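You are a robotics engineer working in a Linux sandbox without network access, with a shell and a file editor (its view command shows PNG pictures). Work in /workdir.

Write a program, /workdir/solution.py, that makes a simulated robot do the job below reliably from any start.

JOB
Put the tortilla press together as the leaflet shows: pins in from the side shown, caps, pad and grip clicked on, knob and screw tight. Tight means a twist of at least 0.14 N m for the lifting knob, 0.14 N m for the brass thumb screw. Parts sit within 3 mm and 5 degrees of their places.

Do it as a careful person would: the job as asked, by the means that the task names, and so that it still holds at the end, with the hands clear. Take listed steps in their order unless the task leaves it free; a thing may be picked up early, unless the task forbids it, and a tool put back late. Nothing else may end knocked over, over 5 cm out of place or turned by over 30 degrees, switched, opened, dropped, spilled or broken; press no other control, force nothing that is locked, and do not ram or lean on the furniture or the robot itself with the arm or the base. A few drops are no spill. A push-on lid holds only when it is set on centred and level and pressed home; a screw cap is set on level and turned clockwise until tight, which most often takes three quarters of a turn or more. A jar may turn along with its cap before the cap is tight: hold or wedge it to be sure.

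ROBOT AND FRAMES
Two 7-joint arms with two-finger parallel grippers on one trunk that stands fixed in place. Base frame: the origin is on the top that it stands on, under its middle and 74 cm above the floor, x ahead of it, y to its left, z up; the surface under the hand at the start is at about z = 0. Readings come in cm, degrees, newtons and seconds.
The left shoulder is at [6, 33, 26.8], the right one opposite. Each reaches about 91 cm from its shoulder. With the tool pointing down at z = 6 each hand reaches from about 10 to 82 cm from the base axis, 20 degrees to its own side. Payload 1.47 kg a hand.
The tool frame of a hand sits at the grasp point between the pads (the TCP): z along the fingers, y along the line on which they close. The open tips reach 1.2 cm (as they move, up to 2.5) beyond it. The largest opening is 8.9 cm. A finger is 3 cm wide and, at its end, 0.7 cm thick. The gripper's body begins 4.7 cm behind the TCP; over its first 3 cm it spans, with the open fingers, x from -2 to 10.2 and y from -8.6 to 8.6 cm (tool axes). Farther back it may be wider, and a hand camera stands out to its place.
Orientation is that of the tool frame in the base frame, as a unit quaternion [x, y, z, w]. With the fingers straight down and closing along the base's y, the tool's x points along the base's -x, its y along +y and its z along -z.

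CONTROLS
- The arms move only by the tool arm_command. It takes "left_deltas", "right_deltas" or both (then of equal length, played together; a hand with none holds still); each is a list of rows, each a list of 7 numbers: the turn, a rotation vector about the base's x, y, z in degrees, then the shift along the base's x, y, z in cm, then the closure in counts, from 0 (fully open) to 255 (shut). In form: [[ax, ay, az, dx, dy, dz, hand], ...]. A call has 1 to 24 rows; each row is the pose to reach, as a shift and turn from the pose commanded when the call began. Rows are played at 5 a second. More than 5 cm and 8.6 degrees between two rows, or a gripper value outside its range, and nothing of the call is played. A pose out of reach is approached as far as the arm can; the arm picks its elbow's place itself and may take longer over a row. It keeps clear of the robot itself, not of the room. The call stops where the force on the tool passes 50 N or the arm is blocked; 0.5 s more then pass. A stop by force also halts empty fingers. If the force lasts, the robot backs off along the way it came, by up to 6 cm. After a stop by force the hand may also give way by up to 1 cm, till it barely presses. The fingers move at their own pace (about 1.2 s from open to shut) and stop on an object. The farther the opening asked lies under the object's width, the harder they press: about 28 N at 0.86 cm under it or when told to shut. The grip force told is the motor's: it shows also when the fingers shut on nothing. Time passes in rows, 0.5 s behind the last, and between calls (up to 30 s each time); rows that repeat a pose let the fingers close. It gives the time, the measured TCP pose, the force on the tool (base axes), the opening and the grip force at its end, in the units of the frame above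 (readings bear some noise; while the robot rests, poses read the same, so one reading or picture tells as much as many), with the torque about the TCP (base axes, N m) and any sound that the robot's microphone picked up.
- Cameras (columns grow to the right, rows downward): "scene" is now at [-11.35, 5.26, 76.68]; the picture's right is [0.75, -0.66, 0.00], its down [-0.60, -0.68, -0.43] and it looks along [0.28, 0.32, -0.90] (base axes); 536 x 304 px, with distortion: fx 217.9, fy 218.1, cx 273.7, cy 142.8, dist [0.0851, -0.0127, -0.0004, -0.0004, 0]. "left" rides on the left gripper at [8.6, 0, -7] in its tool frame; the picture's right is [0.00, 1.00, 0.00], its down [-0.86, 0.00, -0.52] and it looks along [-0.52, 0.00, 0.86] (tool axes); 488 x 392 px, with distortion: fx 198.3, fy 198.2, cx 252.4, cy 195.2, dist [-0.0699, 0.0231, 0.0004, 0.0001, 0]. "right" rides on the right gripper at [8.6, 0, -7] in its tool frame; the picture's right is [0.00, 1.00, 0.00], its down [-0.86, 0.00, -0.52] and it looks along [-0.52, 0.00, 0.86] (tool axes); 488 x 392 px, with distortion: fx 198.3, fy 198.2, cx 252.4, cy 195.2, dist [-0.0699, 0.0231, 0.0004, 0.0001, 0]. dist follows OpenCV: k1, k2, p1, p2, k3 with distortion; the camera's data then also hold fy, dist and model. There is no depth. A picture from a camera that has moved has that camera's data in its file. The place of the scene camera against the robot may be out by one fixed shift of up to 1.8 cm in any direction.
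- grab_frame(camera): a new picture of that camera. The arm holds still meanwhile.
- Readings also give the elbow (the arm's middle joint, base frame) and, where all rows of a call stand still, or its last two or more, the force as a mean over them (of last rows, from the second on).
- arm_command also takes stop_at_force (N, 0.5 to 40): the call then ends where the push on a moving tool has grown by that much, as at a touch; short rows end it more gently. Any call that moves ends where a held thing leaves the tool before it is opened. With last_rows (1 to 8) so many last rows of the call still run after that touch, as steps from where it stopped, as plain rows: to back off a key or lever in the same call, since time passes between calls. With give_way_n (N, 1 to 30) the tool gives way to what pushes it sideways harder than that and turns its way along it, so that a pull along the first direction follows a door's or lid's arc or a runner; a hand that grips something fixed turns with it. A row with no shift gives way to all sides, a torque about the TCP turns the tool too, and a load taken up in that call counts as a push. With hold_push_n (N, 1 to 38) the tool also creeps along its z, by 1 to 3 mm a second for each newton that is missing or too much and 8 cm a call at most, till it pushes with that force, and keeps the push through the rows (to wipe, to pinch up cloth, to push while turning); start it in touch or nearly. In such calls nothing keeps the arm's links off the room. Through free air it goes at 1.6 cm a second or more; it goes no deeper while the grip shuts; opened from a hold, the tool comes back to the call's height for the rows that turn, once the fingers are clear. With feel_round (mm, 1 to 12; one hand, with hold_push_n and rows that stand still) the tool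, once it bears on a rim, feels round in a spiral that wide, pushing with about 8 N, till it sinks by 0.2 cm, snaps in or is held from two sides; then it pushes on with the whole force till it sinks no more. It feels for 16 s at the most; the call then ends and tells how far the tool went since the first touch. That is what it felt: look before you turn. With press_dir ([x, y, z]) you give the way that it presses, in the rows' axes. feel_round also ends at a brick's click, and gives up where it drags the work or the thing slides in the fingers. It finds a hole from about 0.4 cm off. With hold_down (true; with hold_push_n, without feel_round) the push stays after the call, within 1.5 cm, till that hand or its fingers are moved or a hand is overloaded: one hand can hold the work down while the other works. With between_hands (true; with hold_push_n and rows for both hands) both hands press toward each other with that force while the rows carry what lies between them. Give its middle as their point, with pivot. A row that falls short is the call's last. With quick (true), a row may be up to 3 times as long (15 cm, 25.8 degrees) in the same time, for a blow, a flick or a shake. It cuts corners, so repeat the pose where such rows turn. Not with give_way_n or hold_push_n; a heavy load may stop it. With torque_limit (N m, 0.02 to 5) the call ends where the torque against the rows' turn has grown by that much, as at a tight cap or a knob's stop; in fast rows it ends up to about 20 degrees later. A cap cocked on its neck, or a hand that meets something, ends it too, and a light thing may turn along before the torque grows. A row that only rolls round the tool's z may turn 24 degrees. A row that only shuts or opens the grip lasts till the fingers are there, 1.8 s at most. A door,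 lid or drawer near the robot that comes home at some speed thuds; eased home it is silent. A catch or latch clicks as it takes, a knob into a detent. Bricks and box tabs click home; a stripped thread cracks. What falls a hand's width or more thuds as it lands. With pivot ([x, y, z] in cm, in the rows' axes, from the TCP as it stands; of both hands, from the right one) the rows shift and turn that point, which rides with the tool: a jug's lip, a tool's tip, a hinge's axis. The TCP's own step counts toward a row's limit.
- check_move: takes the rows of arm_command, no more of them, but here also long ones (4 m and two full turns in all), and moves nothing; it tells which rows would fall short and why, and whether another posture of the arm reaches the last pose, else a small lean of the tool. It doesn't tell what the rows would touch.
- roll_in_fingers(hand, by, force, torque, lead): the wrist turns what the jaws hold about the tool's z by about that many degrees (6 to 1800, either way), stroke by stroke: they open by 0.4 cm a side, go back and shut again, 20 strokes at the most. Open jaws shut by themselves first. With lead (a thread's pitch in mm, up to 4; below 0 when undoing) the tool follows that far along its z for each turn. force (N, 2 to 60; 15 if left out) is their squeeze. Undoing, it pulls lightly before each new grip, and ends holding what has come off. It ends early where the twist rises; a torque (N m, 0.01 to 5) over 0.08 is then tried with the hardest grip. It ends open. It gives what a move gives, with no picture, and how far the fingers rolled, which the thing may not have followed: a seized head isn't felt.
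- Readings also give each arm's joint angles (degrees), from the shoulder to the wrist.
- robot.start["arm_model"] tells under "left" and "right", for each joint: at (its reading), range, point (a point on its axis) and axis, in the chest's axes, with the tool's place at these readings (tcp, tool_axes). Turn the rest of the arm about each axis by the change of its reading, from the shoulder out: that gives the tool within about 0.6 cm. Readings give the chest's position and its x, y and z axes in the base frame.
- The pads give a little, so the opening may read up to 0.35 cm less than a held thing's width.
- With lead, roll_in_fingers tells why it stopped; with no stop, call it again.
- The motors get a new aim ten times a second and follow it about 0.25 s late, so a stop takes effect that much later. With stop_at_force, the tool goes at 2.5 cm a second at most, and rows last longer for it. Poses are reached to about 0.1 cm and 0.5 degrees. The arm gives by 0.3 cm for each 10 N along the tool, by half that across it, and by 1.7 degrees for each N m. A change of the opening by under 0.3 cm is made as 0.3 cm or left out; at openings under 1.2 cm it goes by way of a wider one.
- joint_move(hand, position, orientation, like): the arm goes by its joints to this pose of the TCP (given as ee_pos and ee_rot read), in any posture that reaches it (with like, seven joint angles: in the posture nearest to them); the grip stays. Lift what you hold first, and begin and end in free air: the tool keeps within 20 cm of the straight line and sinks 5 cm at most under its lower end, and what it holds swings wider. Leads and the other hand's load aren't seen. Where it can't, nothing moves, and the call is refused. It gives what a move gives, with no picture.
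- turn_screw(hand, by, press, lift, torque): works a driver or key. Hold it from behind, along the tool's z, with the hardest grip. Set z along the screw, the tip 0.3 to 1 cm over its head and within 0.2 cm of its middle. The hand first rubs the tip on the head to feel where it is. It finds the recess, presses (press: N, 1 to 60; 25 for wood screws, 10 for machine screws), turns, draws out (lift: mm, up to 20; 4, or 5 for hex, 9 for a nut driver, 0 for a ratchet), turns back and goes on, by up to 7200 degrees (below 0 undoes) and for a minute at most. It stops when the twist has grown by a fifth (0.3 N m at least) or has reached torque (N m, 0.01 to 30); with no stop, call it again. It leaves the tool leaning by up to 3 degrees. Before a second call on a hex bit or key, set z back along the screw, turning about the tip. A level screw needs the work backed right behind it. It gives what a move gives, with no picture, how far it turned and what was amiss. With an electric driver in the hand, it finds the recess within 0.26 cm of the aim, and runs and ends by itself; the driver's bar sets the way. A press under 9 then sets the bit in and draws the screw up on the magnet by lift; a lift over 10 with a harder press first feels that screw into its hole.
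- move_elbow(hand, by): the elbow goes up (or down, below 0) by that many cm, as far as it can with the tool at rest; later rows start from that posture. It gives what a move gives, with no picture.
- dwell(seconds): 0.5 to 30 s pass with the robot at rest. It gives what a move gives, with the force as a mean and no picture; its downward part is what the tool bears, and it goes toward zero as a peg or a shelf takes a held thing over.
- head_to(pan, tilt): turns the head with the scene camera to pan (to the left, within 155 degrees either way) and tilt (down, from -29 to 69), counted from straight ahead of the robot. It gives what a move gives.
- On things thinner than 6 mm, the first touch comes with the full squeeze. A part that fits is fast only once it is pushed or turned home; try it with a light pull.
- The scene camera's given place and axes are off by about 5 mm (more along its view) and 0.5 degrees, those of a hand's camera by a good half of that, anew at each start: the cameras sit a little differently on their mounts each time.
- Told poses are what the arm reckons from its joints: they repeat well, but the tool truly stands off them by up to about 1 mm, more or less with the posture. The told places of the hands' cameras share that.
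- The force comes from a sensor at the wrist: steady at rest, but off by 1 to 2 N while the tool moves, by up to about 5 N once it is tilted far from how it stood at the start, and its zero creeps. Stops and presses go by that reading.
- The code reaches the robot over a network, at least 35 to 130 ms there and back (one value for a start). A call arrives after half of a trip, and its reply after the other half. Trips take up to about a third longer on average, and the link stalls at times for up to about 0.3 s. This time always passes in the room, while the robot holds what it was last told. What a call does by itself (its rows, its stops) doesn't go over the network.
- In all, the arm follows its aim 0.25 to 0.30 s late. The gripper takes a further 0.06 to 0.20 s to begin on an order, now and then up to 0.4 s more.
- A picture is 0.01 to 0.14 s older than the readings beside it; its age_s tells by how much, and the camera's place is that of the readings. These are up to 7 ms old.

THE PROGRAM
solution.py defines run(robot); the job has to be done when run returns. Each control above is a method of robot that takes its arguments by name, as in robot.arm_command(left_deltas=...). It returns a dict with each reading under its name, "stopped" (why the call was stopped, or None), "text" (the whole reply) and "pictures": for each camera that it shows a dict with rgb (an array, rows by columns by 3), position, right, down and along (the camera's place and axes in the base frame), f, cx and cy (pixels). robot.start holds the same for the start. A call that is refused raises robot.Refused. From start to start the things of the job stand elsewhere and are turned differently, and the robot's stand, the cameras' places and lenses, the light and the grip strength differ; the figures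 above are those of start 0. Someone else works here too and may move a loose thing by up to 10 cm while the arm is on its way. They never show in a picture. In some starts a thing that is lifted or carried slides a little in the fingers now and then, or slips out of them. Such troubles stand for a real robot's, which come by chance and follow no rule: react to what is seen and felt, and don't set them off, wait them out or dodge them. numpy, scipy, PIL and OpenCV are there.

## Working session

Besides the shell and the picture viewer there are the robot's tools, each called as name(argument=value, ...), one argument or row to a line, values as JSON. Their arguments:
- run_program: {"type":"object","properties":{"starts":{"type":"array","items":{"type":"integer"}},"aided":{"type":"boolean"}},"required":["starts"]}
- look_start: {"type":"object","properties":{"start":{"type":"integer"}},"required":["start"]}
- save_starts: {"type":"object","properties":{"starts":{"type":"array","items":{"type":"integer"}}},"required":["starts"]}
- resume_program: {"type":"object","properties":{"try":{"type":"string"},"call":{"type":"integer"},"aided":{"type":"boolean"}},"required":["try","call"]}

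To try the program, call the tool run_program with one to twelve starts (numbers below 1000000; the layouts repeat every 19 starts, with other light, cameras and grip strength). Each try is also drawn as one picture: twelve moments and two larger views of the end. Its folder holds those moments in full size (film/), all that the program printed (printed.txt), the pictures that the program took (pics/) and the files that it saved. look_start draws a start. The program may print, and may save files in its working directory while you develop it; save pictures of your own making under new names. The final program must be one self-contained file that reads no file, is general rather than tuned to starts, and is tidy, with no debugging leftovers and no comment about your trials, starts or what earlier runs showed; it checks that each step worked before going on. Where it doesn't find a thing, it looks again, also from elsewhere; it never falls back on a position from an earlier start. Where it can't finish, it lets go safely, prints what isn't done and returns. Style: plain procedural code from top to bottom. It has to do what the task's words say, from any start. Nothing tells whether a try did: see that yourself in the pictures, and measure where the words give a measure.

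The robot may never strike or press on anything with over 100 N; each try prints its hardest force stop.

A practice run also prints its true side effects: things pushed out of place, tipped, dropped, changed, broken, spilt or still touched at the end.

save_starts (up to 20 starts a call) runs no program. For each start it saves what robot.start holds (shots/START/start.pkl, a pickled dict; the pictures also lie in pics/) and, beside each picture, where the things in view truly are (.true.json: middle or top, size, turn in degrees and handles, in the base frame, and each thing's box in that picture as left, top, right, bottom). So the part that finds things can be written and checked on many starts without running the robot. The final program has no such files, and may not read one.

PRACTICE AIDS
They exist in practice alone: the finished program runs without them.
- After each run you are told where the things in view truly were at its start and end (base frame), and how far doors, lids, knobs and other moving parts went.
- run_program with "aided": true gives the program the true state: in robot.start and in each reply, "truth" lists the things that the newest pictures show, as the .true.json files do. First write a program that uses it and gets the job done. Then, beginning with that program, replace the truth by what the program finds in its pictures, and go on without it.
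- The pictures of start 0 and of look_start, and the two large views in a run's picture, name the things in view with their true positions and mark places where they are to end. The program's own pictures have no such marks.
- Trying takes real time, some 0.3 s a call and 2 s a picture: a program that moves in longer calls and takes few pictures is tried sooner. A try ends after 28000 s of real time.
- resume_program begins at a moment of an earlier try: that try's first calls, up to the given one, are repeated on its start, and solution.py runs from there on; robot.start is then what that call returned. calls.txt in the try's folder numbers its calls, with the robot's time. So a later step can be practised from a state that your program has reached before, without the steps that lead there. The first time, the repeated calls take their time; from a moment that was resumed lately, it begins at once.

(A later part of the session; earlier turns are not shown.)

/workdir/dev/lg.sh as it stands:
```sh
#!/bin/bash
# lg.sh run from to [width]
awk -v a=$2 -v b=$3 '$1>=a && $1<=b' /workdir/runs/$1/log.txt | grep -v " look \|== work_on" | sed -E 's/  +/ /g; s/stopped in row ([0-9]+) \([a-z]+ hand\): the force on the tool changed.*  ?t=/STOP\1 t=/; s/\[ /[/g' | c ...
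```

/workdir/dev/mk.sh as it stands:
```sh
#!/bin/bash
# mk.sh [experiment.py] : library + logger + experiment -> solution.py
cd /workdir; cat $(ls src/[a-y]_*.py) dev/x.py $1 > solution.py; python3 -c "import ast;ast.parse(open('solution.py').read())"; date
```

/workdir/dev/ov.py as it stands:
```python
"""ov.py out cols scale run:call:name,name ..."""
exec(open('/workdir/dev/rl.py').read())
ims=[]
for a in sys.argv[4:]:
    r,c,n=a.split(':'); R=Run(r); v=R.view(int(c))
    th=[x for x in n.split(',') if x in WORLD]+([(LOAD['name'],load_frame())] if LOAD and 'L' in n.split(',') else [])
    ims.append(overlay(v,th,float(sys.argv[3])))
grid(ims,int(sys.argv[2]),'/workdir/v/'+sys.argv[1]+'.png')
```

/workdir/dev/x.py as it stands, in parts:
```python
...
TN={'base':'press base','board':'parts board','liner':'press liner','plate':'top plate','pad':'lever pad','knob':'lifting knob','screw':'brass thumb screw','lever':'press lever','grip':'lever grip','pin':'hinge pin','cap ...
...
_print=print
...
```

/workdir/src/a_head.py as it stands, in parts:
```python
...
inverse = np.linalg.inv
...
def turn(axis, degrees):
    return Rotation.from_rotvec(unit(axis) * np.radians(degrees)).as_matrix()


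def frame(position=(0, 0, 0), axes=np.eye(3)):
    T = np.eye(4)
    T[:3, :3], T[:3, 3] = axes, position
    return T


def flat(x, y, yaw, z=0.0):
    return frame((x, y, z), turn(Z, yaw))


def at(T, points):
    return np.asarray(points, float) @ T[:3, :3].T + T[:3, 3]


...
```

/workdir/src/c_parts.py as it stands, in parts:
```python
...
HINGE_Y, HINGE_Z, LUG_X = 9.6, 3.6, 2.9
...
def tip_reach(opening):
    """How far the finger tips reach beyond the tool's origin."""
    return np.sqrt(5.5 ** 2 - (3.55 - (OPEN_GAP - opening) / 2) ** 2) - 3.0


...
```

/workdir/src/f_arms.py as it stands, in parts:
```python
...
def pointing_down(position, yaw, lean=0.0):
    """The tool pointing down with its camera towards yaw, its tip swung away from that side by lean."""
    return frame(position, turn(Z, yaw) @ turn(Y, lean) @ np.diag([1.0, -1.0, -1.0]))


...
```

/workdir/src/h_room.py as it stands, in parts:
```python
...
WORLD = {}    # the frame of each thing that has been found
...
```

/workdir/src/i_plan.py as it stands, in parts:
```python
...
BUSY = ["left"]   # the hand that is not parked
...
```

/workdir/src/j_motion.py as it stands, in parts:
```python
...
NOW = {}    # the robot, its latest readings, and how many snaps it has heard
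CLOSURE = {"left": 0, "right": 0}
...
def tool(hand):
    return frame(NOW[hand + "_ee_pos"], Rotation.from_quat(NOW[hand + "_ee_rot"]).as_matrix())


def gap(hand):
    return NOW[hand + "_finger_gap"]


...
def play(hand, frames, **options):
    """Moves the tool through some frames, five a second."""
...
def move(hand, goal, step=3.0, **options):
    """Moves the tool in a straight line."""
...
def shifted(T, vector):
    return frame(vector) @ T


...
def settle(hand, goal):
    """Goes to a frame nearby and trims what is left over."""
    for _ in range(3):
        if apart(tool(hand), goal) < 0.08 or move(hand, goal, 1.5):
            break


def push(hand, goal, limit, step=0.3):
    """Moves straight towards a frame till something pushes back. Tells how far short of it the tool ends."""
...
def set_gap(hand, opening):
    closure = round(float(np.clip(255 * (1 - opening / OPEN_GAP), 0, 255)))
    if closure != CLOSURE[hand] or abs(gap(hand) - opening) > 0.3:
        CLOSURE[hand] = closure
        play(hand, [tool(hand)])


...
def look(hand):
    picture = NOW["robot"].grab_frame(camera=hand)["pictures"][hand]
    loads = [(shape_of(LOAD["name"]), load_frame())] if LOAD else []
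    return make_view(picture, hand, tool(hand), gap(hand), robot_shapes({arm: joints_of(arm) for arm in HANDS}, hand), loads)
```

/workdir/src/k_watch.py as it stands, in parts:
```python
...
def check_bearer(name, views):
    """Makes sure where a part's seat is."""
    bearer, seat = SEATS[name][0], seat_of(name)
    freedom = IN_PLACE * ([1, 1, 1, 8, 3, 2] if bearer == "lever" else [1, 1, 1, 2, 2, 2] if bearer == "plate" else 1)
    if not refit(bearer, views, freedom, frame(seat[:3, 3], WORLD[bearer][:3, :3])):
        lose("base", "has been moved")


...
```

resume_program(
  try="027_start1",
  call=128,
  aided=true,
)

```text
start 1: the program ran to its end; ended at 236 s after 20 calls; force stops 0; side effects: none; picture: runs/029_start1/film.png
truly, at the start (base frame, cm): press base middle [30.2, 26.7, 2.4], turned -85.0 degrees; press liner middle [40.3, 49.4, 1.2], turned -92.0 degrees; top plate middle [19.4, 47.5, 1.6], turned 9.0 degrees; press lever middle [28.8, 10.9, 3.3], turned -93.0 degrees; hinge pin middle [18.1, 2.2, 2.1], turned 177.0 degrees; hinge pin middle [23.1, 1.9, 2.1], turned 177.0 degrees; pin cap middle [17.7, -4.9, 1.6], turned 177.0 degrees; pin cap middle [22.7, -5.2, 1.6], turned 177.0 degrees; lever pad middle [47.5, 19.0, 0.7], turned -90.0 degrees; lifting knob middle [48.2, -0.8, 1.5], turned 64.0 degrees; brass thumb screw middle [28.3, -4.5, 2.1], turned 139.0 degrees; lever grip middle [35.3, 3.8, 1.9], turned -93.0 degrees; press leaflet middle [62.8, 25.3, 13.3], turned -91.0 degrees; rubber pad middle [23.8, 50.5, 0.1], turned -85.0 degrees; sausage slice middle [42.0, -12.7, 1.5], turned -82.0 degrees; parts board middle [29.6, 3.3, 2.6], turned -93.0 degrees
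truly, at the end (base frame, cm): press base middle [34.2, 26.3, 2.4], turned -88.0 degrees; press liner middle [34.2, 24.8, 3.4], turned -88.0 degrees; top plate middle [35.6, 26.4, 4.0], turned -88.0 degrees; press lever middle [28.8, 10.9, 3.3], turned -93.0 degrees; hinge pin middle [18.1, 2.2, 2.1], turned 177.0 degrees; hinge pin middle [43.7, 27.2, 3.5], turned -177.0 degrees; pin cap middle [17.7, -4.9, 1.6], turned 177.0 degrees; pin cap middle [43.9, 22.8, 3.5], turned -178.0 degrees; lever pad middle [47.5, 19.0, 0.7], turned -90.0 degrees; lifting knob middle [48.2, -0.8, 1.5], turned 64.0 degrees; brass thumb screw middle [28.3, -4.5, 2.1], turned 139.0 degrees; lever grip middle [35.4, 3.8, 1.9], turned -93.0 degrees; press leaflet middle [62.8, 25.3, 13.3], turned -91.0 degrees; parts board middle [29.6, 3.3, 2.6], turned -93.0 degrees; rubber pad middle [23.8, 50.5, 0.1], turned -85.0 degrees; sausage slice middle [42.0, -12.7, 1.5], turned -82.0 degrees
[array([-0.37,  9.68,  3.5 ])] [array([4.04, 9.62, 3.5 ])]
above     A [-3.07  9.6   5.58] B [5.49 9.64 5.08] gap 8.58 F [-0.2 -0.3  0.2] G 0.1 sn 0 t 209.8
touch     A [-3.14  9.64  4.43] B [5.42 9.59 3.9 ] gap 8.58 F [ 0.2 -0.4  0.4] G 0.1 sn 0 t 212.0
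press     A [-3.19  9.67  4.3 ] B [5.4  9.62 3.77] gap 8.61 F [ 0.1 -0.2  0.9] G 1.0 sn 0 t 213.1
press     A [-3.1   9.62  4.29] B [5.49 9.57 3.74] gap 8.61 F [-0.5 -0.1  2. ] G 1.4 sn 0 t 214.1
press     A [-3.14  9.62  4.28] B [5.48 9.57 3.67] gap 8.64 F [-0.2 -0.7  3.7] G 1.9 sn 0 t 215.1
press     A [-3.21  9.62  4.26] B [5.44 9.59 3.62] gap 8.67 F [-0.6 -1.6  5.1] G 2.3 sn 0 t 216.1
press     A [-3.16  9.61  4.26] B [5.48 9.58 3.58] gap 8.67 F [-0.6 -0.4  5.8] G 2.8 sn 0 t 217.1
press     A [-3.27  9.61  4.22] B [5.4  9.6  3.54] gap 8.70 F [-1.  -1.3  7.1] G 3.1 sn 0 t 218.1
press     A [-3.29  9.61  4.2 ] B [5.39 9.6  3.5 ] gap 8.70 F [-1.4 -1.3  8. ] G 3.8 sn 0 t 219.1
press     A [-3.18  9.61  4.26] B [5.56 9.6  3.52] gap 8.77 F [-2.3 -0.7  9.4] G 4.8 sn 0 t 220.2
press     A [-3.27  9.63  4.21] B [5.5  9.62 3.44] gap 8.80 F [-2.5 -0.9 10.4] G 5.2 sn 0 t 221.2
press     A [-3.38  9.63  4.18] B [5.41 9.64 3.39] gap 8.83 F [-2.9 -1.2 11.6] G 6.6 sn 0 t 222.2
press     A [-3.36  9.64  4.18] B [5.44 9.64 3.35] gap 8.83 F [-3.3 -1.4 12.9] G 7.8 sn 0 t 223.2
press     A [-3.25  9.62  4.22] B [5.61 9.61 3.35] gap 8.90 F [-3.5 -1.  14.3] G 8.1 sn 0 t 224.8
close     A [-2.96  9.64  4.23] B [4.64 9.63 3.43] gap 7.65 F [-4.3 -2.2 18.9] G 27.8 sn 0 t 231.0
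close     A [-2.96  9.64  4.23] B [4.64 9.63 3.43] gap 7.65 F [-4.6 -2.1 19. ] G 28.1 sn 0 t 232.4
opened    A [-3.01  9.65  4.21] B [5.27 9.67 3.35] gap 8.32 F [-3.4 -0.2 16.1] G 7.9 sn 0 t 234.2
[array([0.13, 9.64, 3.5 ])] [array([4.53, 9.48, 3.5 ])]
[148 236] cpu 0
```

```bash
cd /workdir; cat > dev/e21.py <<'E'
def rep(h,tag):
    B=WORLD['base']; Rb=B[:3,:3]; T=inverse(B)@tool(h); g=gap(h); s=np.sign(T[0,1])
    a=at(T,(0,-s*g/2,tip_reach(min(g,8.9)))); b=at(T,(0,s*g/2,tip_reach(min(g,8.9))))
    _print('%-9s A %s B %s gap %.2f F %s G %.1f sn %d t %.1f'%(tag,a,b,g,(Rb.T@NOW[h+'_force']).round(1),NOW[h+'_gripper_force'],NOW['snaps'],NOW['clock']))
def truth(n):
    t=[t for t in NOW['truth'] if t['name']=='press base'][0]; B=flat(t['centre'][0],t['centre'][1],t['yaw'])
    return [np.round(at(inverse(B),t['centre']),2) for t in NOW['truth'] if t['name']==TN[n] and t['centre'][2]>3],t['yaw']
def exp(robot):
    h=BUSY[0]; G=8.9
    for N in NS:
        B=WORLD['base']; ex=B[:3,0]
        y=HINGE_Y*np.sign(at(inverse(B),tool(h)[:3,3])[1]); yaw=90*np.sign((inverse(B)@tool(h))[1,0])
        def pose(ax,az,tilt): return B@frame((ax,y,az),turn(Y,tilt))@frame(X*G/2)@pointing_down((0,0,0),yaw)@frame(-Z*tip_reach(G))
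        _print(N,truth('pin'),truth('cap'))
        set_gap(h,G)
        settle(h,pose(-3.2,5.6,3))
        push(h,pose(-3.2,4.4,3),6,0.2); settle(h,pose(-3.2,4.4,3)); rep(h,'touch')
        spot=tool(h)[:3,3]
        for share in (0.35,0.7,1,1):
            felt=np.array(NOW[h+'_force'])
            step=(spot-tool(h)[:3,3]+0.02*felt)*[1,1,0]
            play(h,[shifted(tool(h),step)]*5,hold_push_n=N*share,press_dir=[0,0,-1]); rep(h,'press')
        CLOSURE[h]=255
        play(h,[shifted(tool(h),-0.25*ex)]*5,hold_push_n=N,press_dir=[0,0,-1]); rep(h,'close')
        play(h,[shifted(tool(h),(spot-0.3*ex-NOW['x0']) if 0 else -0.3*ex)]*4,hold_push_n=3,press_dir=[0,0,-1]); rep(h,'relax')
        set_gap(h,G); rep(h,'opened')
        move(h,shifted(tool(h),4*Z),1.0); v=look(h); _print(truth('pin'),truth('cap'))
        if NOW['snaps']: break
        check_bearer('back pin',[v])
E
for n in 34; do (echo "NS=[$n]"; cat dev/e21.py) > /tmp/e.py; python3 dev/emb.py 027_start1 128 /tmp/e.py; done
```

```text
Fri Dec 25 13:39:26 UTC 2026
state of call 128
```

resume_program(
  try="027_start1",
  call=128,
  aided=true,
)

```text
start 1: the program ran to its end; ended at 224 s after 11 calls; force stops 0; side effects: none; picture: runs/030_start1/film.png
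truly, at the start (base frame, cm): press base middle [30.2, 26.7, 2.4], turned -85.0 degrees; press liner middle [40.3, 49.4, 1.2], turned -92.0 degrees; top plate middle [19.4, 47.5, 1.6], turned 9.0 degrees; press lever middle [28.8, 10.9, 3.3], turned -93.0 degrees; hinge pin middle [18.1, 2.2, 2.1], turned 177.0 degrees; hinge pin middle [23.1, 1.9, 2.1], turned 177.0 degrees; pin cap middle [17.7, -4.9, 1.6], turned 177.0 degrees; pin cap middle [22.7, -5.2, 1.6], turned 177.0 degrees; lever pad middle [47.5, 19.0, 0.7], turned -90.0 degrees; lifting knob middle [48.2, -0.8, 1.5], turned 64.0 degrees; brass thumb screw middle [28.3, -4.5, 2.1], turned 139.0 degrees; lever grip middle [35.3, 3.8, 1.9], turned -93.0 degrees; press leaflet middle [62.8, 25.3, 13.3], turned -91.0 degrees; rubber pad middle [23.8, 50.5, 0.1], turned -85.0 degrees; sausage slice middle [42.0, -12.7, 1.5], turned -82.0 degrees; parts board middle [29.6, 3.3, 2.6], turned -93.0 degrees
truly, at the end (base frame, cm): press base middle [34.3, 26.7, 2.4], turned -84.0 degrees; press liner middle [34.5, 25.2, 3.4], turned -84.0 degrees; top plate middle [35.8, 26.8, 4.0], turned -84.0 degrees; press lever middle [28.8, 10.9, 3.3], turned -93.0 degrees; hinge pin middle [18.1, 2.2, 2.1], turned 177.0 degrees; hinge pin middle [43.8, 28.3, 3.5], turned -174.0 degrees; pin cap middle [17.7, -4.9, 1.6], turned 177.0 degrees; pin cap middle [44.3, 23.9, 3.5], turned -174.0 degrees; lever pad middle [47.5, 19.0, 0.7], turned -90.0 degrees; lifting knob middle [48.2, -0.8, 1.5], turned 64.0 degrees; brass thumb screw middle [28.3, -4.5, 2.1], turned 139.0 degrees; lever grip middle [35.4, 3.8, 1.9], turned -93.0 degrees; press leaflet middle [62.8, 25.3, 13.3], turned -91.0 degrees; parts board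 middle [29.6, 3.3, 2.6], turned -93.0 degrees; rubber pad middle [23.8, 50.5, 0.1], turned -85.0 degrees; sausage slice middle [42.0, -12.7, 1.5], turned -82.0 degrees
34 ([array([-0.26,  9.66,  3.5 ])], -85.0) ([array([4.15, 9.57, 3.5 ])], -85.0)
touch     A [-3.23  9.62  4.38] B [5.66 9.57 3.96] gap 8.90 F [ 0.2 -0.3  0.2] G 0.1 sn 0 t 210.7
press     A [-3.73  9.67  4.09] B [5.24 9.63 3.43] gap 8.99 F [-2.  -0.5  9.2] G 1.7 sn 0 t 212.3
press     A [-3.96  9.66  4.04] B [4.99 9.69 3.13] gap 8.99 F [-3.  -2.3 21.1] G 2.2 sn 0 t 213.9
press     A [-3.95  9.65  4.03] B [4.97 9.72 2.87] gap 8.99 F [-4.3 -3.9 32.6] G 1.6 sn 0 t 215.5
press     A [-3.78  9.63  4.14] B [5.04 9.7  2.76] gap 8.93 F [0.5 0.1 1.8] G 0.8 sn 0 t 217.6
close     A [-3.3   9.93  4.25] B [ 4.31 10.02  3.06] gap 7.71 F [ 9.2 -2.8 11.4] G 28.0 sn 0 t 219.2
relax     A [-3.34  9.93  4.24] B [ 4.25 10.06  3.07] gap 7.68 F [7.5 0.6 2.4] G 27.7 sn 0 t 220.7
opened    A [-3.86  9.91  4.76] B [ 4.93 10.05  3.41] gap 8.90 F [-0.2 -0.3  0. ] G 0.0 sn 0 t 222.7
([array([-0.6 ,  9.62,  3.5 ])], -84.0) ([array([3.83, 9.65, 3.5 ])], -84.0)
[139 224] cpu 0
```

```bash
cd /workdir; cut -c1-260 runs/030_start1/log.txt
```

```text
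 130  210.7 push left 0.03 lim 6 at [43.75 26.06  5.37]
 131  210.7 . arm_c r [43.76, 26.49, 4.96] F [-0.7  1.9  9.2] gap 8.99   t=212.3
 132  212.3 . arm_c r [43.76, 26.7, 4.78] F [-2.5  2.8 21.1] gap 8.99   t=213.9
 133  213.9 . arm_c r [43.76, 26.67, 4.64] F [-4.2  4.  32.6] gap 8.99   t=215.5
 134  215.5 . arm_c r [43.75, 26.52, 4.64] F [ 0.1 -0.5  1.8] gap 8.93 stopped in row 5 (right hand): the arm was blocked (hand on something   t=217.6
 135  217.6 . arm_c r [44.04, 26.6, 5.27] F [-2.  -9.4 11.4] gap 7.71   t=219.2
 136  219.2 . arm_c r [44.06, 26.65, 5.28] F [ 1.2 -7.4  2.4] gap 7.68   t=220.7
 139  224.3 look right [43.73 27.09  9.32] x4.9 z[ 0.01  0.14 -0.99]
 139  224.3 refit base True share 0.75 col 0.45 [34.07 26.65  0.  ] x-83.8 z[0. 0. 1.] ERR [-0.23 -0.05  0.24] yaw 0.2
 139  224.3 PRINT cpu 0
```

```bash
cd /workdir; cat > dev/e22.py <<'E'
def rep(h,tag):
    look(h)
    B=WORLD['base']; Rb=B[:3,:3]; T=inverse(B)@tool(h); g=gap(h); s=np.sign(T[0,1])
    a=at(T,(0,-s*g/2,tip_reach(min(g,8.9)))); b=at(T,(0,s*g/2,tip_reach(min(g,8.9))))
    _print('%-6s A %s B %s gap %.2f F %s M %s G %.1f sn %d'%(tag,a,b,g,(Rb.T@NOW[h+'_force']).round(1),(Rb.T@NOW[h+'_moment'])[1].round(2),NOW[h+'_gripper_force'],NOW['snaps']),truth('pin'),truth('cap'))
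def truth(n):
    t=[t for t in NOW['truth'] if t['name']=='press base'][0]; B=flat(t['centre'][0],t['centre'][1],t['yaw'])
    return [np.round(at(inverse(B),t['centre'])[0],2) for t in NOW['truth'] if t['name']==TN[n] and t['centre'][2]>3]
def exp(robot):
    h=BUSY[0]; G=8.9
    B=WORLD['base']; ex=B[:3,0]
    y=HINGE_Y*np.sign(at(inverse(B),tool(h)[:3,3])[1]); yaw=90*np.sign((inverse(B)@tool(h))[1,0])
    def pose(ax,az,tilt): return B@frame((ax,y,az),turn(Y,tilt))@frame(X*G/2)@pointing_down((0,0,0),yaw)@frame(-Z*tip_reach(G))
    set_gap(h,G)
    settle(h,pose(-3.2,5.6,0))
    push(h,pose(-3.2,4.4,0),6,0.2); settle(h,pose(-3.2,4.4,0)); rep(h,'touch')
    for N in (5,10,16,22,28):
        play(h,[tool(h)]*8,hold_push_n=N,press_dir=[0,0,-1]); rep(h,'press')
    CLOSURE[h]=255
    play(h,[tool(h)]*5,hold_push_n=N,press_dir=[0,0,-1]); rep(h,'close')
E
python3 dev/emb.py 027_start1 128 dev/e22.py
```

```text
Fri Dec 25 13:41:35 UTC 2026
state of call 128
```

resume_program(
  try="027_start1",
  call=128,
  aided=true,
)

```text
start 1: the program ran to its end; ended at 229 s after 15 calls; force stops 0; side effects: press base is still touched; press pin1 is still touched; press cap1 is still touched; picture: runs/031_start1/film.png
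truly, at the start (base frame, cm): press base middle [30.2, 26.7, 2.4], turned -85.0 degrees; press liner middle [40.3, 49.4, 1.2], turned -92.0 degrees; top plate middle [19.4, 47.5, 1.6], turned 9.0 degrees; press lever middle [28.8, 10.9, 3.3], turned -93.0 degrees; hinge pin middle [18.1, 2.2, 2.1], turned 177.0 degrees; hinge pin middle [23.1, 1.9, 2.1], turned 177.0 degrees; pin cap middle [17.7, -4.9, 1.6], turned 177.0 degrees; pin cap middle [22.7, -5.2, 1.6], turned 177.0 degrees; lever pad middle [47.5, 19.0, 0.7], turned -90.0 degrees; lifting knob middle [48.2, -0.8, 1.5], turned 64.0 degrees; brass thumb screw middle [28.3, -4.5, 2.1], turned 139.0 degrees; lever grip middle [35.3, 3.8, 1.9], turned -93.0 degrees; press leaflet middle [62.8, 25.3, 13.3], turned -91.0 degrees; rubber pad middle [23.8, 50.5, 0.1], turned -85.0 degrees; sausage slice middle [42.0, -12.7, 1.5], turned -82.0 degrees; parts board middle [29.6, 3.3, 2.6], turned -93.0 degrees
truly, at the end (base frame, cm): press base middle [34.1, 26.6, 2.4], turned -85.0 degrees; press liner middle [34.3, 25.1, 3.4], turned -86.0 degrees; top plate middle [35.6, 26.7, 4.0], turned -86.0 degrees; press lever middle [28.8, 10.9, 3.3], turned -93.0 degrees; hinge pin middle [18.1, 2.2, 2.1], turned 177.0 degrees; hinge pin middle [43.7, 27.8, 3.5], turned -175.0 degrees; pin cap middle [17.7, -4.9, 1.6], turned 177.0 degrees; pin cap middle [44.1, 23.6, 3.5], turned -175.0 degrees; lever pad middle [47.5, 19.0, 0.7], turned -90.0 degrees; lifting knob middle [48.2, -0.8, 1.5], turned 64.0 degrees; brass thumb screw middle [28.3, -4.5, 2.1], turned 139.0 degrees; lever grip middle [35.4, 3.8, 1.9], turned -93.0 degrees; press leaflet middle [62.8, 25.3, 13.3], turned -91.0 degrees; parts board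 middle [29.6, 3.3, 2.6], turned -93.0 degrees; rubber pad middle [23.8, 50.5, 0.1], turned -85.0 degrees; sausage slice middle [42.0, -12.7, 1.5], turned -82.0 degrees
touch  A [-3.18  9.66  4.42] B [5.72 9.66 4.42] gap 8.90 F [ 0.2 -0.1  0. ] M 0.03 G 0.1 sn 0 [np.float64(-0.26)] [np.float64(4.15)]
press  A [-3.43  9.68  4.2 ] B [5.53 9.72 4.12] gap 8.96 F [-0.4 -1.2  4.9] M 0.24 G 1.6 sn 0 [np.float64(-0.26)] [np.float64(4.15)]
press  A [-3.74  9.68  4.07] B [5.25 9.74 3.85] gap 8.99 F [-2.4 -1.8  9.7] M 0.38 G 3.1 sn 0 [np.float64(-0.26)] [np.float64(4.15)]
press  A [-3.96  9.7   3.99] B [4.99 9.76 3.67] gap 8.96 F [-0.9 -3.5 16.7] M 0.57 G 1.1 sn 0 [np.float64(-0.26)] [np.float64(4.06)]
press  A [-3.97  9.7   3.98] B [4.98 9.81 3.62] gap 8.96 F [ 3.2 -7.3 22.3] M 0.69 G 2.6 sn 0 [np.float64(-0.26)] [np.float64(4.06)]
press  A [-4.    9.69  3.97] B [4.95 9.84 3.55] gap 8.96 F [ 5.7 -8.6 27.9] M 0.8 G 0.9 sn 0 [np.float64(-0.26)] [np.float64(4.06)]
close  A [-4.01  9.8   3.87] B [4.81 9.82 3.53] gap 8.83 F [ 2.7 -5.9 26.1] M 0.59 G 25.8 sn 1 [np.float64(-0.36)] [np.float64(3.86)]
[143 229] cpu 0
```

```bash
cd /workdir; ls runs/031_start1/pics; python3 - <<'E'
import cv2,glob,numpy as np
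fs=sorted(f for f in glob.glob('runs/031_start1/pics/*right.png') if '/000' not in f)
ims=[cv2.resize(cv2.imread(f)[120:290,100:400],None,fx=2.6,fy=2.6,interpolation=cv2.INTER_CUBIC) for f in [fs[0],fs[2],fs[4],fs[-1]]]
cv2.imwrite('v/o.png',np.vstack([np.hstack(ims[:2]),np.hstack(ims[2:])]))
E
```

```text
156_right.json
156_right.png
159_right.json
159_right.png
161_right.json
161_right.png
163_right.json
163_right.png
165_right.json
165_right.png
168_right.json
168_right.png
170_right.json
170_right.png
172_right.json
172_right.png
```

View /workdir/v/o.png

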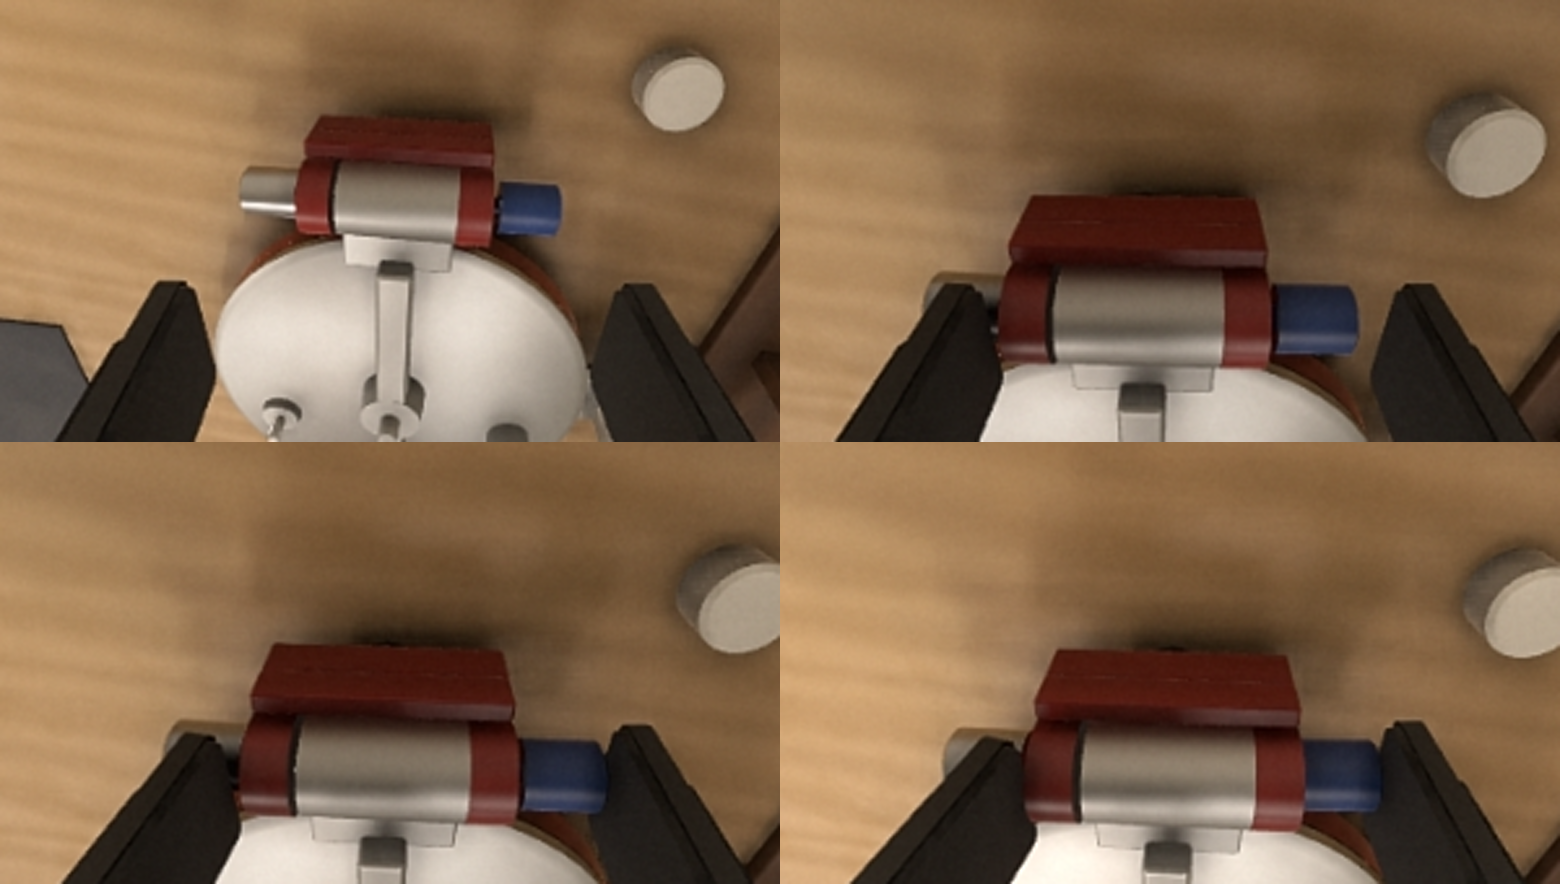

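```bash
cd /workdir; dev/lg.sh 027_start9 372 430 170 | head -60; python3 dev/ov.py o 3 1.2 027_start9:384:base,front\ pin,front\ cap 027_start9:395:base,front\ pin  2>&1 | tail -3
```

```text
 372 837.9 push left 0.04 lim 10 at [22.61 -26.71 5.17]
 372 837.9 deliver front cap
 374 841.5 travelled left [22.85 4.03 9.18] x86.0 z[-0. -0. -1.] q[60. -12. -0. 155. 0. 37. 146.]
 375 841.5 load share 0.70 n1 moved [-0.04 -0. 0. ] turned [-0. 0. -0.] ERR [-0.03 0.02 -0.03] tilt 90/90 TAKEN ERR [-0.03 0.06 -0.03] tilt 90/90 s0 0.70
 375 841.5 refit base True share 0.89 col 0.58 [32.95 10.79 0. ] x-93.6 z[0. 0. 1.] ERR [-0.05 0.09 0.24] yaw 0.4
 376 843.8 push left 0.03 lim 6 at [22.9 4. 5.72]
 377 843.8 load share 0.79 n1 moved [-0.04 -0.01 0. ] turned [-0. 0. -0.] ERR [0.01 -0.02 0.01] tilt 90/90 TAKEN ERR [0.01 0.03 0.01] tilt 90/90 s0 0.79
 377 843.8 refit base True share 0.84 col 0.56 [32.97 10.76 0. ] x-93.8 z[0. 0. 1.] ERR [-0.03 0.06 0.24] yaw 0.2
 378 847.0 push left 0.03 lim 6 at [23. 5.57 5.73]
 380 849.4 let go
 382 853.6 travelled left [23.33 10.44 10.19] x-3.5 z[0.01 0.1 -0.99] q[68. -21. -14. 160. -12. 47. 60.]
 384 855.4 refit base True share 0.77 col 0.73 [32.88 10.75 0. ] x-94.3 z[0. 0. 1.] ERR [-0.12 0.05 0.24] yaw -0.3
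 384 855.4 refit front pin True share 0.82 col 0.21 [23.02 7.21 3.59] x85.5 z[0.08 1. -0.01] ERR [-0.03 -0.06 0.07] tilt 90/90
 384 855.4 out_of_seat front pin 0.03
 384 855.4 refit front cap True share 0.95 col 0.81 [23.15 8.35 3.54] x85.6 z[-0.07 -1. 0. ] ERR [-0.02 0.06 0.04] tilt 90/90
 384 855.4 out_of_seat front cap 0.08
 386 857.0 . arm_c l [23.28, 10.5, 4.97] F [-0.6 -0.3 1.4] gap 8.88 STOP14 t=860.4
 387 860.4 . arm_c l [23.31, 10.49, 4.95] F [-0.7 -0.2 2.1] gap 8.88 STOP3 t=861.6
 387 861.6 push left 0.40 lim 6 at [23.31 10.49 4.95]
 388 861.6 . arm_c l [23.36, 10.63, 4.73] F [-2.9 5.5 23.3] gap 8.95 t=863.8
 389 863.8 . arm_c l [23.37, 10.47, 5.03] F [-3. 2.8 22.3] gap 8.35 t=870.4
 391 874.2 PRINT front cap: the front cap has not clicked
 393 876.2 travelled left [23.21 10.59 10.12] x-4.6 z[0. 0.1 -0.99] q[67. -22. -13. 160. -11. 47. 58.]
 395 877.0 refit base True share 0.85 col 0.70 [32.86 10.73 0. ] x-94.4 z[0. 0. 1.] ERR [-0.14 -0.07 0.24] yaw -0.4
 395 877.0 refit front pin True share 0.82 col 0.24 [23.02 7.75 3.59] x85.4 z[0.08 1. -0.01] ERR [-0.1 -0.02 -0.05] tilt 91/89
 395 877.0 out_of_seat front pin 0.58
 395 877.0 refit front cap False share 0.58 col 0.00 [23.06 8.42 3.6 ] x0.0 z[-0.08 -1. 0. ] ERR [-0.11 3.83 2.8 ] tilt 90/90
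 395 877.0 LOSE front cap is not on its seat marks 0
 395 877.0 PRINT front cap: the front cap is not on its seat
 395 877.0 find front cap
 396 879.6 travelled left [25.75 2.64 20.36] x-60.0 z[-0.08 0.14 -0.99] q[76. -12. -18. 132. -4. 70. 1.]
 398 882.1 travelled left [28.62 7.55 20.29] x0.1 z[-0.18 0. -0.98] q[65. -19. -20. 138. 1. 67. 46.]
 400 886.6 travelled left [20.25 2.63 20.38] x-120.0 z[0.09 0.15 -0.98] q[89. -20. -18. 140. -14. 68. -41.]
 401 886.6 search front cap mark 1.95 [23.35 2.79 0.77] x124.4 z[-0.23 0.97 0. ] ERR [0.04 -0.05 -0.03] tilt 90/90
 401 886.6 fetch front cap
 401 886.6 way_to_seat left cost 2.0 start-tool [22.71 5.49 2.87] x-76.6 z[-0. 0. -1.] goal-tool [22.85 5.65 5.7 ] x85.6 z[0. 0. -1.]
 402 889.4 travelled left [22.69 5.54 10.81] x-76.8 z[-0. -0. -1.] q[80. -18. -22. 156. -10. 42. -10.]
 404 891.0 loose front cap mark 1.97 [23.34 2.83 0.77] x121.4 z[-0.23 0.97 0. ] ERR [0.03 -0. -0.03] tilt 90/90
 406 892.4 loose front cap mark 1.96 [23.34 2.87 0.76] x125.7 z[-0.23 0.97 0. ] ERR [0.03 0.03 -0.04] tilt 90/90
 408 895.7 push left 0.07 lim 6 at [22.63 5.55 2.83]
 409 897.1 closed on front cap gap 1.55 at [22.64 5.55 2.83] x-76.4 z[-0. -0. -1.]
 410 898.5 push left 0.05 lim 10 at [22.67 5.55 4.37]
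 410 898.5 deliver front cap
 413 905.9 travelled left [22.68 3.92 9.17] x85.2 z[-0. -0. -1.] q[59. -12. 1. 155. 1. 37. 145.]
 414 905.9 load share 0.73 n1 moved [-0.03 0.01 0. ] turned [-0. 0. 0.] ERR [0.03 -0.04 -0. ] tilt 90/90 TAKEN ERR [0.03 -0.01 -0. ] tilt 90/90 s0 0.73
 414 905.9 refit base True share 0.87 col 0.58 [32.97 10.81 0. ] x-93.6 z[0. 0. 1.] ERR [-0.03 0.01 0.24] yaw 0.4
 415 908.4 push left 0.03 lim 6 at [22.89 3.97 5.66]
 416 908.4 load share 0.76 n1 moved [-0.03 0. -0. ] turned [-0. 0. 0.] ERR [0.01 -0.07 0. ] tilt 90/90 TAKEN ERR [0.01 -0.04 0. ] tilt 90/90 s0 0.76
 416 908.4 refit base True share 0.86 col 0.58 [32.96 10.79 0. ] x-93.7 z[0. 0. 1.] ERR [-0.04 -0.01 0.24] yaw 0.3
 417 911.5 push left 0.05 lim 6 at [22.99 5.48 5.67]
 419 914.0 let go
 421 918.2 travelled left [23.34 10.5 10.19] x-3.4 z[0.01 0.11 -0.99] q[67. -21. -13. 159. -12. 47. 60.]
 423 919.8 refit base True share 0.79 col 0.73 [32.89 10.72 0. ] x-94.4 z[0. 0. 1.] ERR [-0.11 -0.08 0.24] yaw -0.4
 423 919.8 refit front pin True share 0.85 col 0.25 [23.07 7.77 3.57] x85.5 z[0.08 1. -0.01] ERR [-0.06 0. -0.06] tilt 90/89
 423 919.8 out_of_seat front pin 0.60
 423 919.8 refit front cap False share 0.53 col 0.00 [23.08 8.42 3.6 ] x0.0 z[-0.08 -1. 0. ] ERR [-2.09 2.03 2.8 ] tilt 90/90
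 423 919.8 LOSE front cap is not on its seat marks 0
 423 919.8 PRINT front cap: the front cap is not on its seat
 423 919.8 find front cap
 424 922.4 travelled left [25.85 2.63 20.3 ] x-60.2 z[-0.09 0.15 -0.98] q[76. -12. -18. 131. -4. 70. 0.]
```

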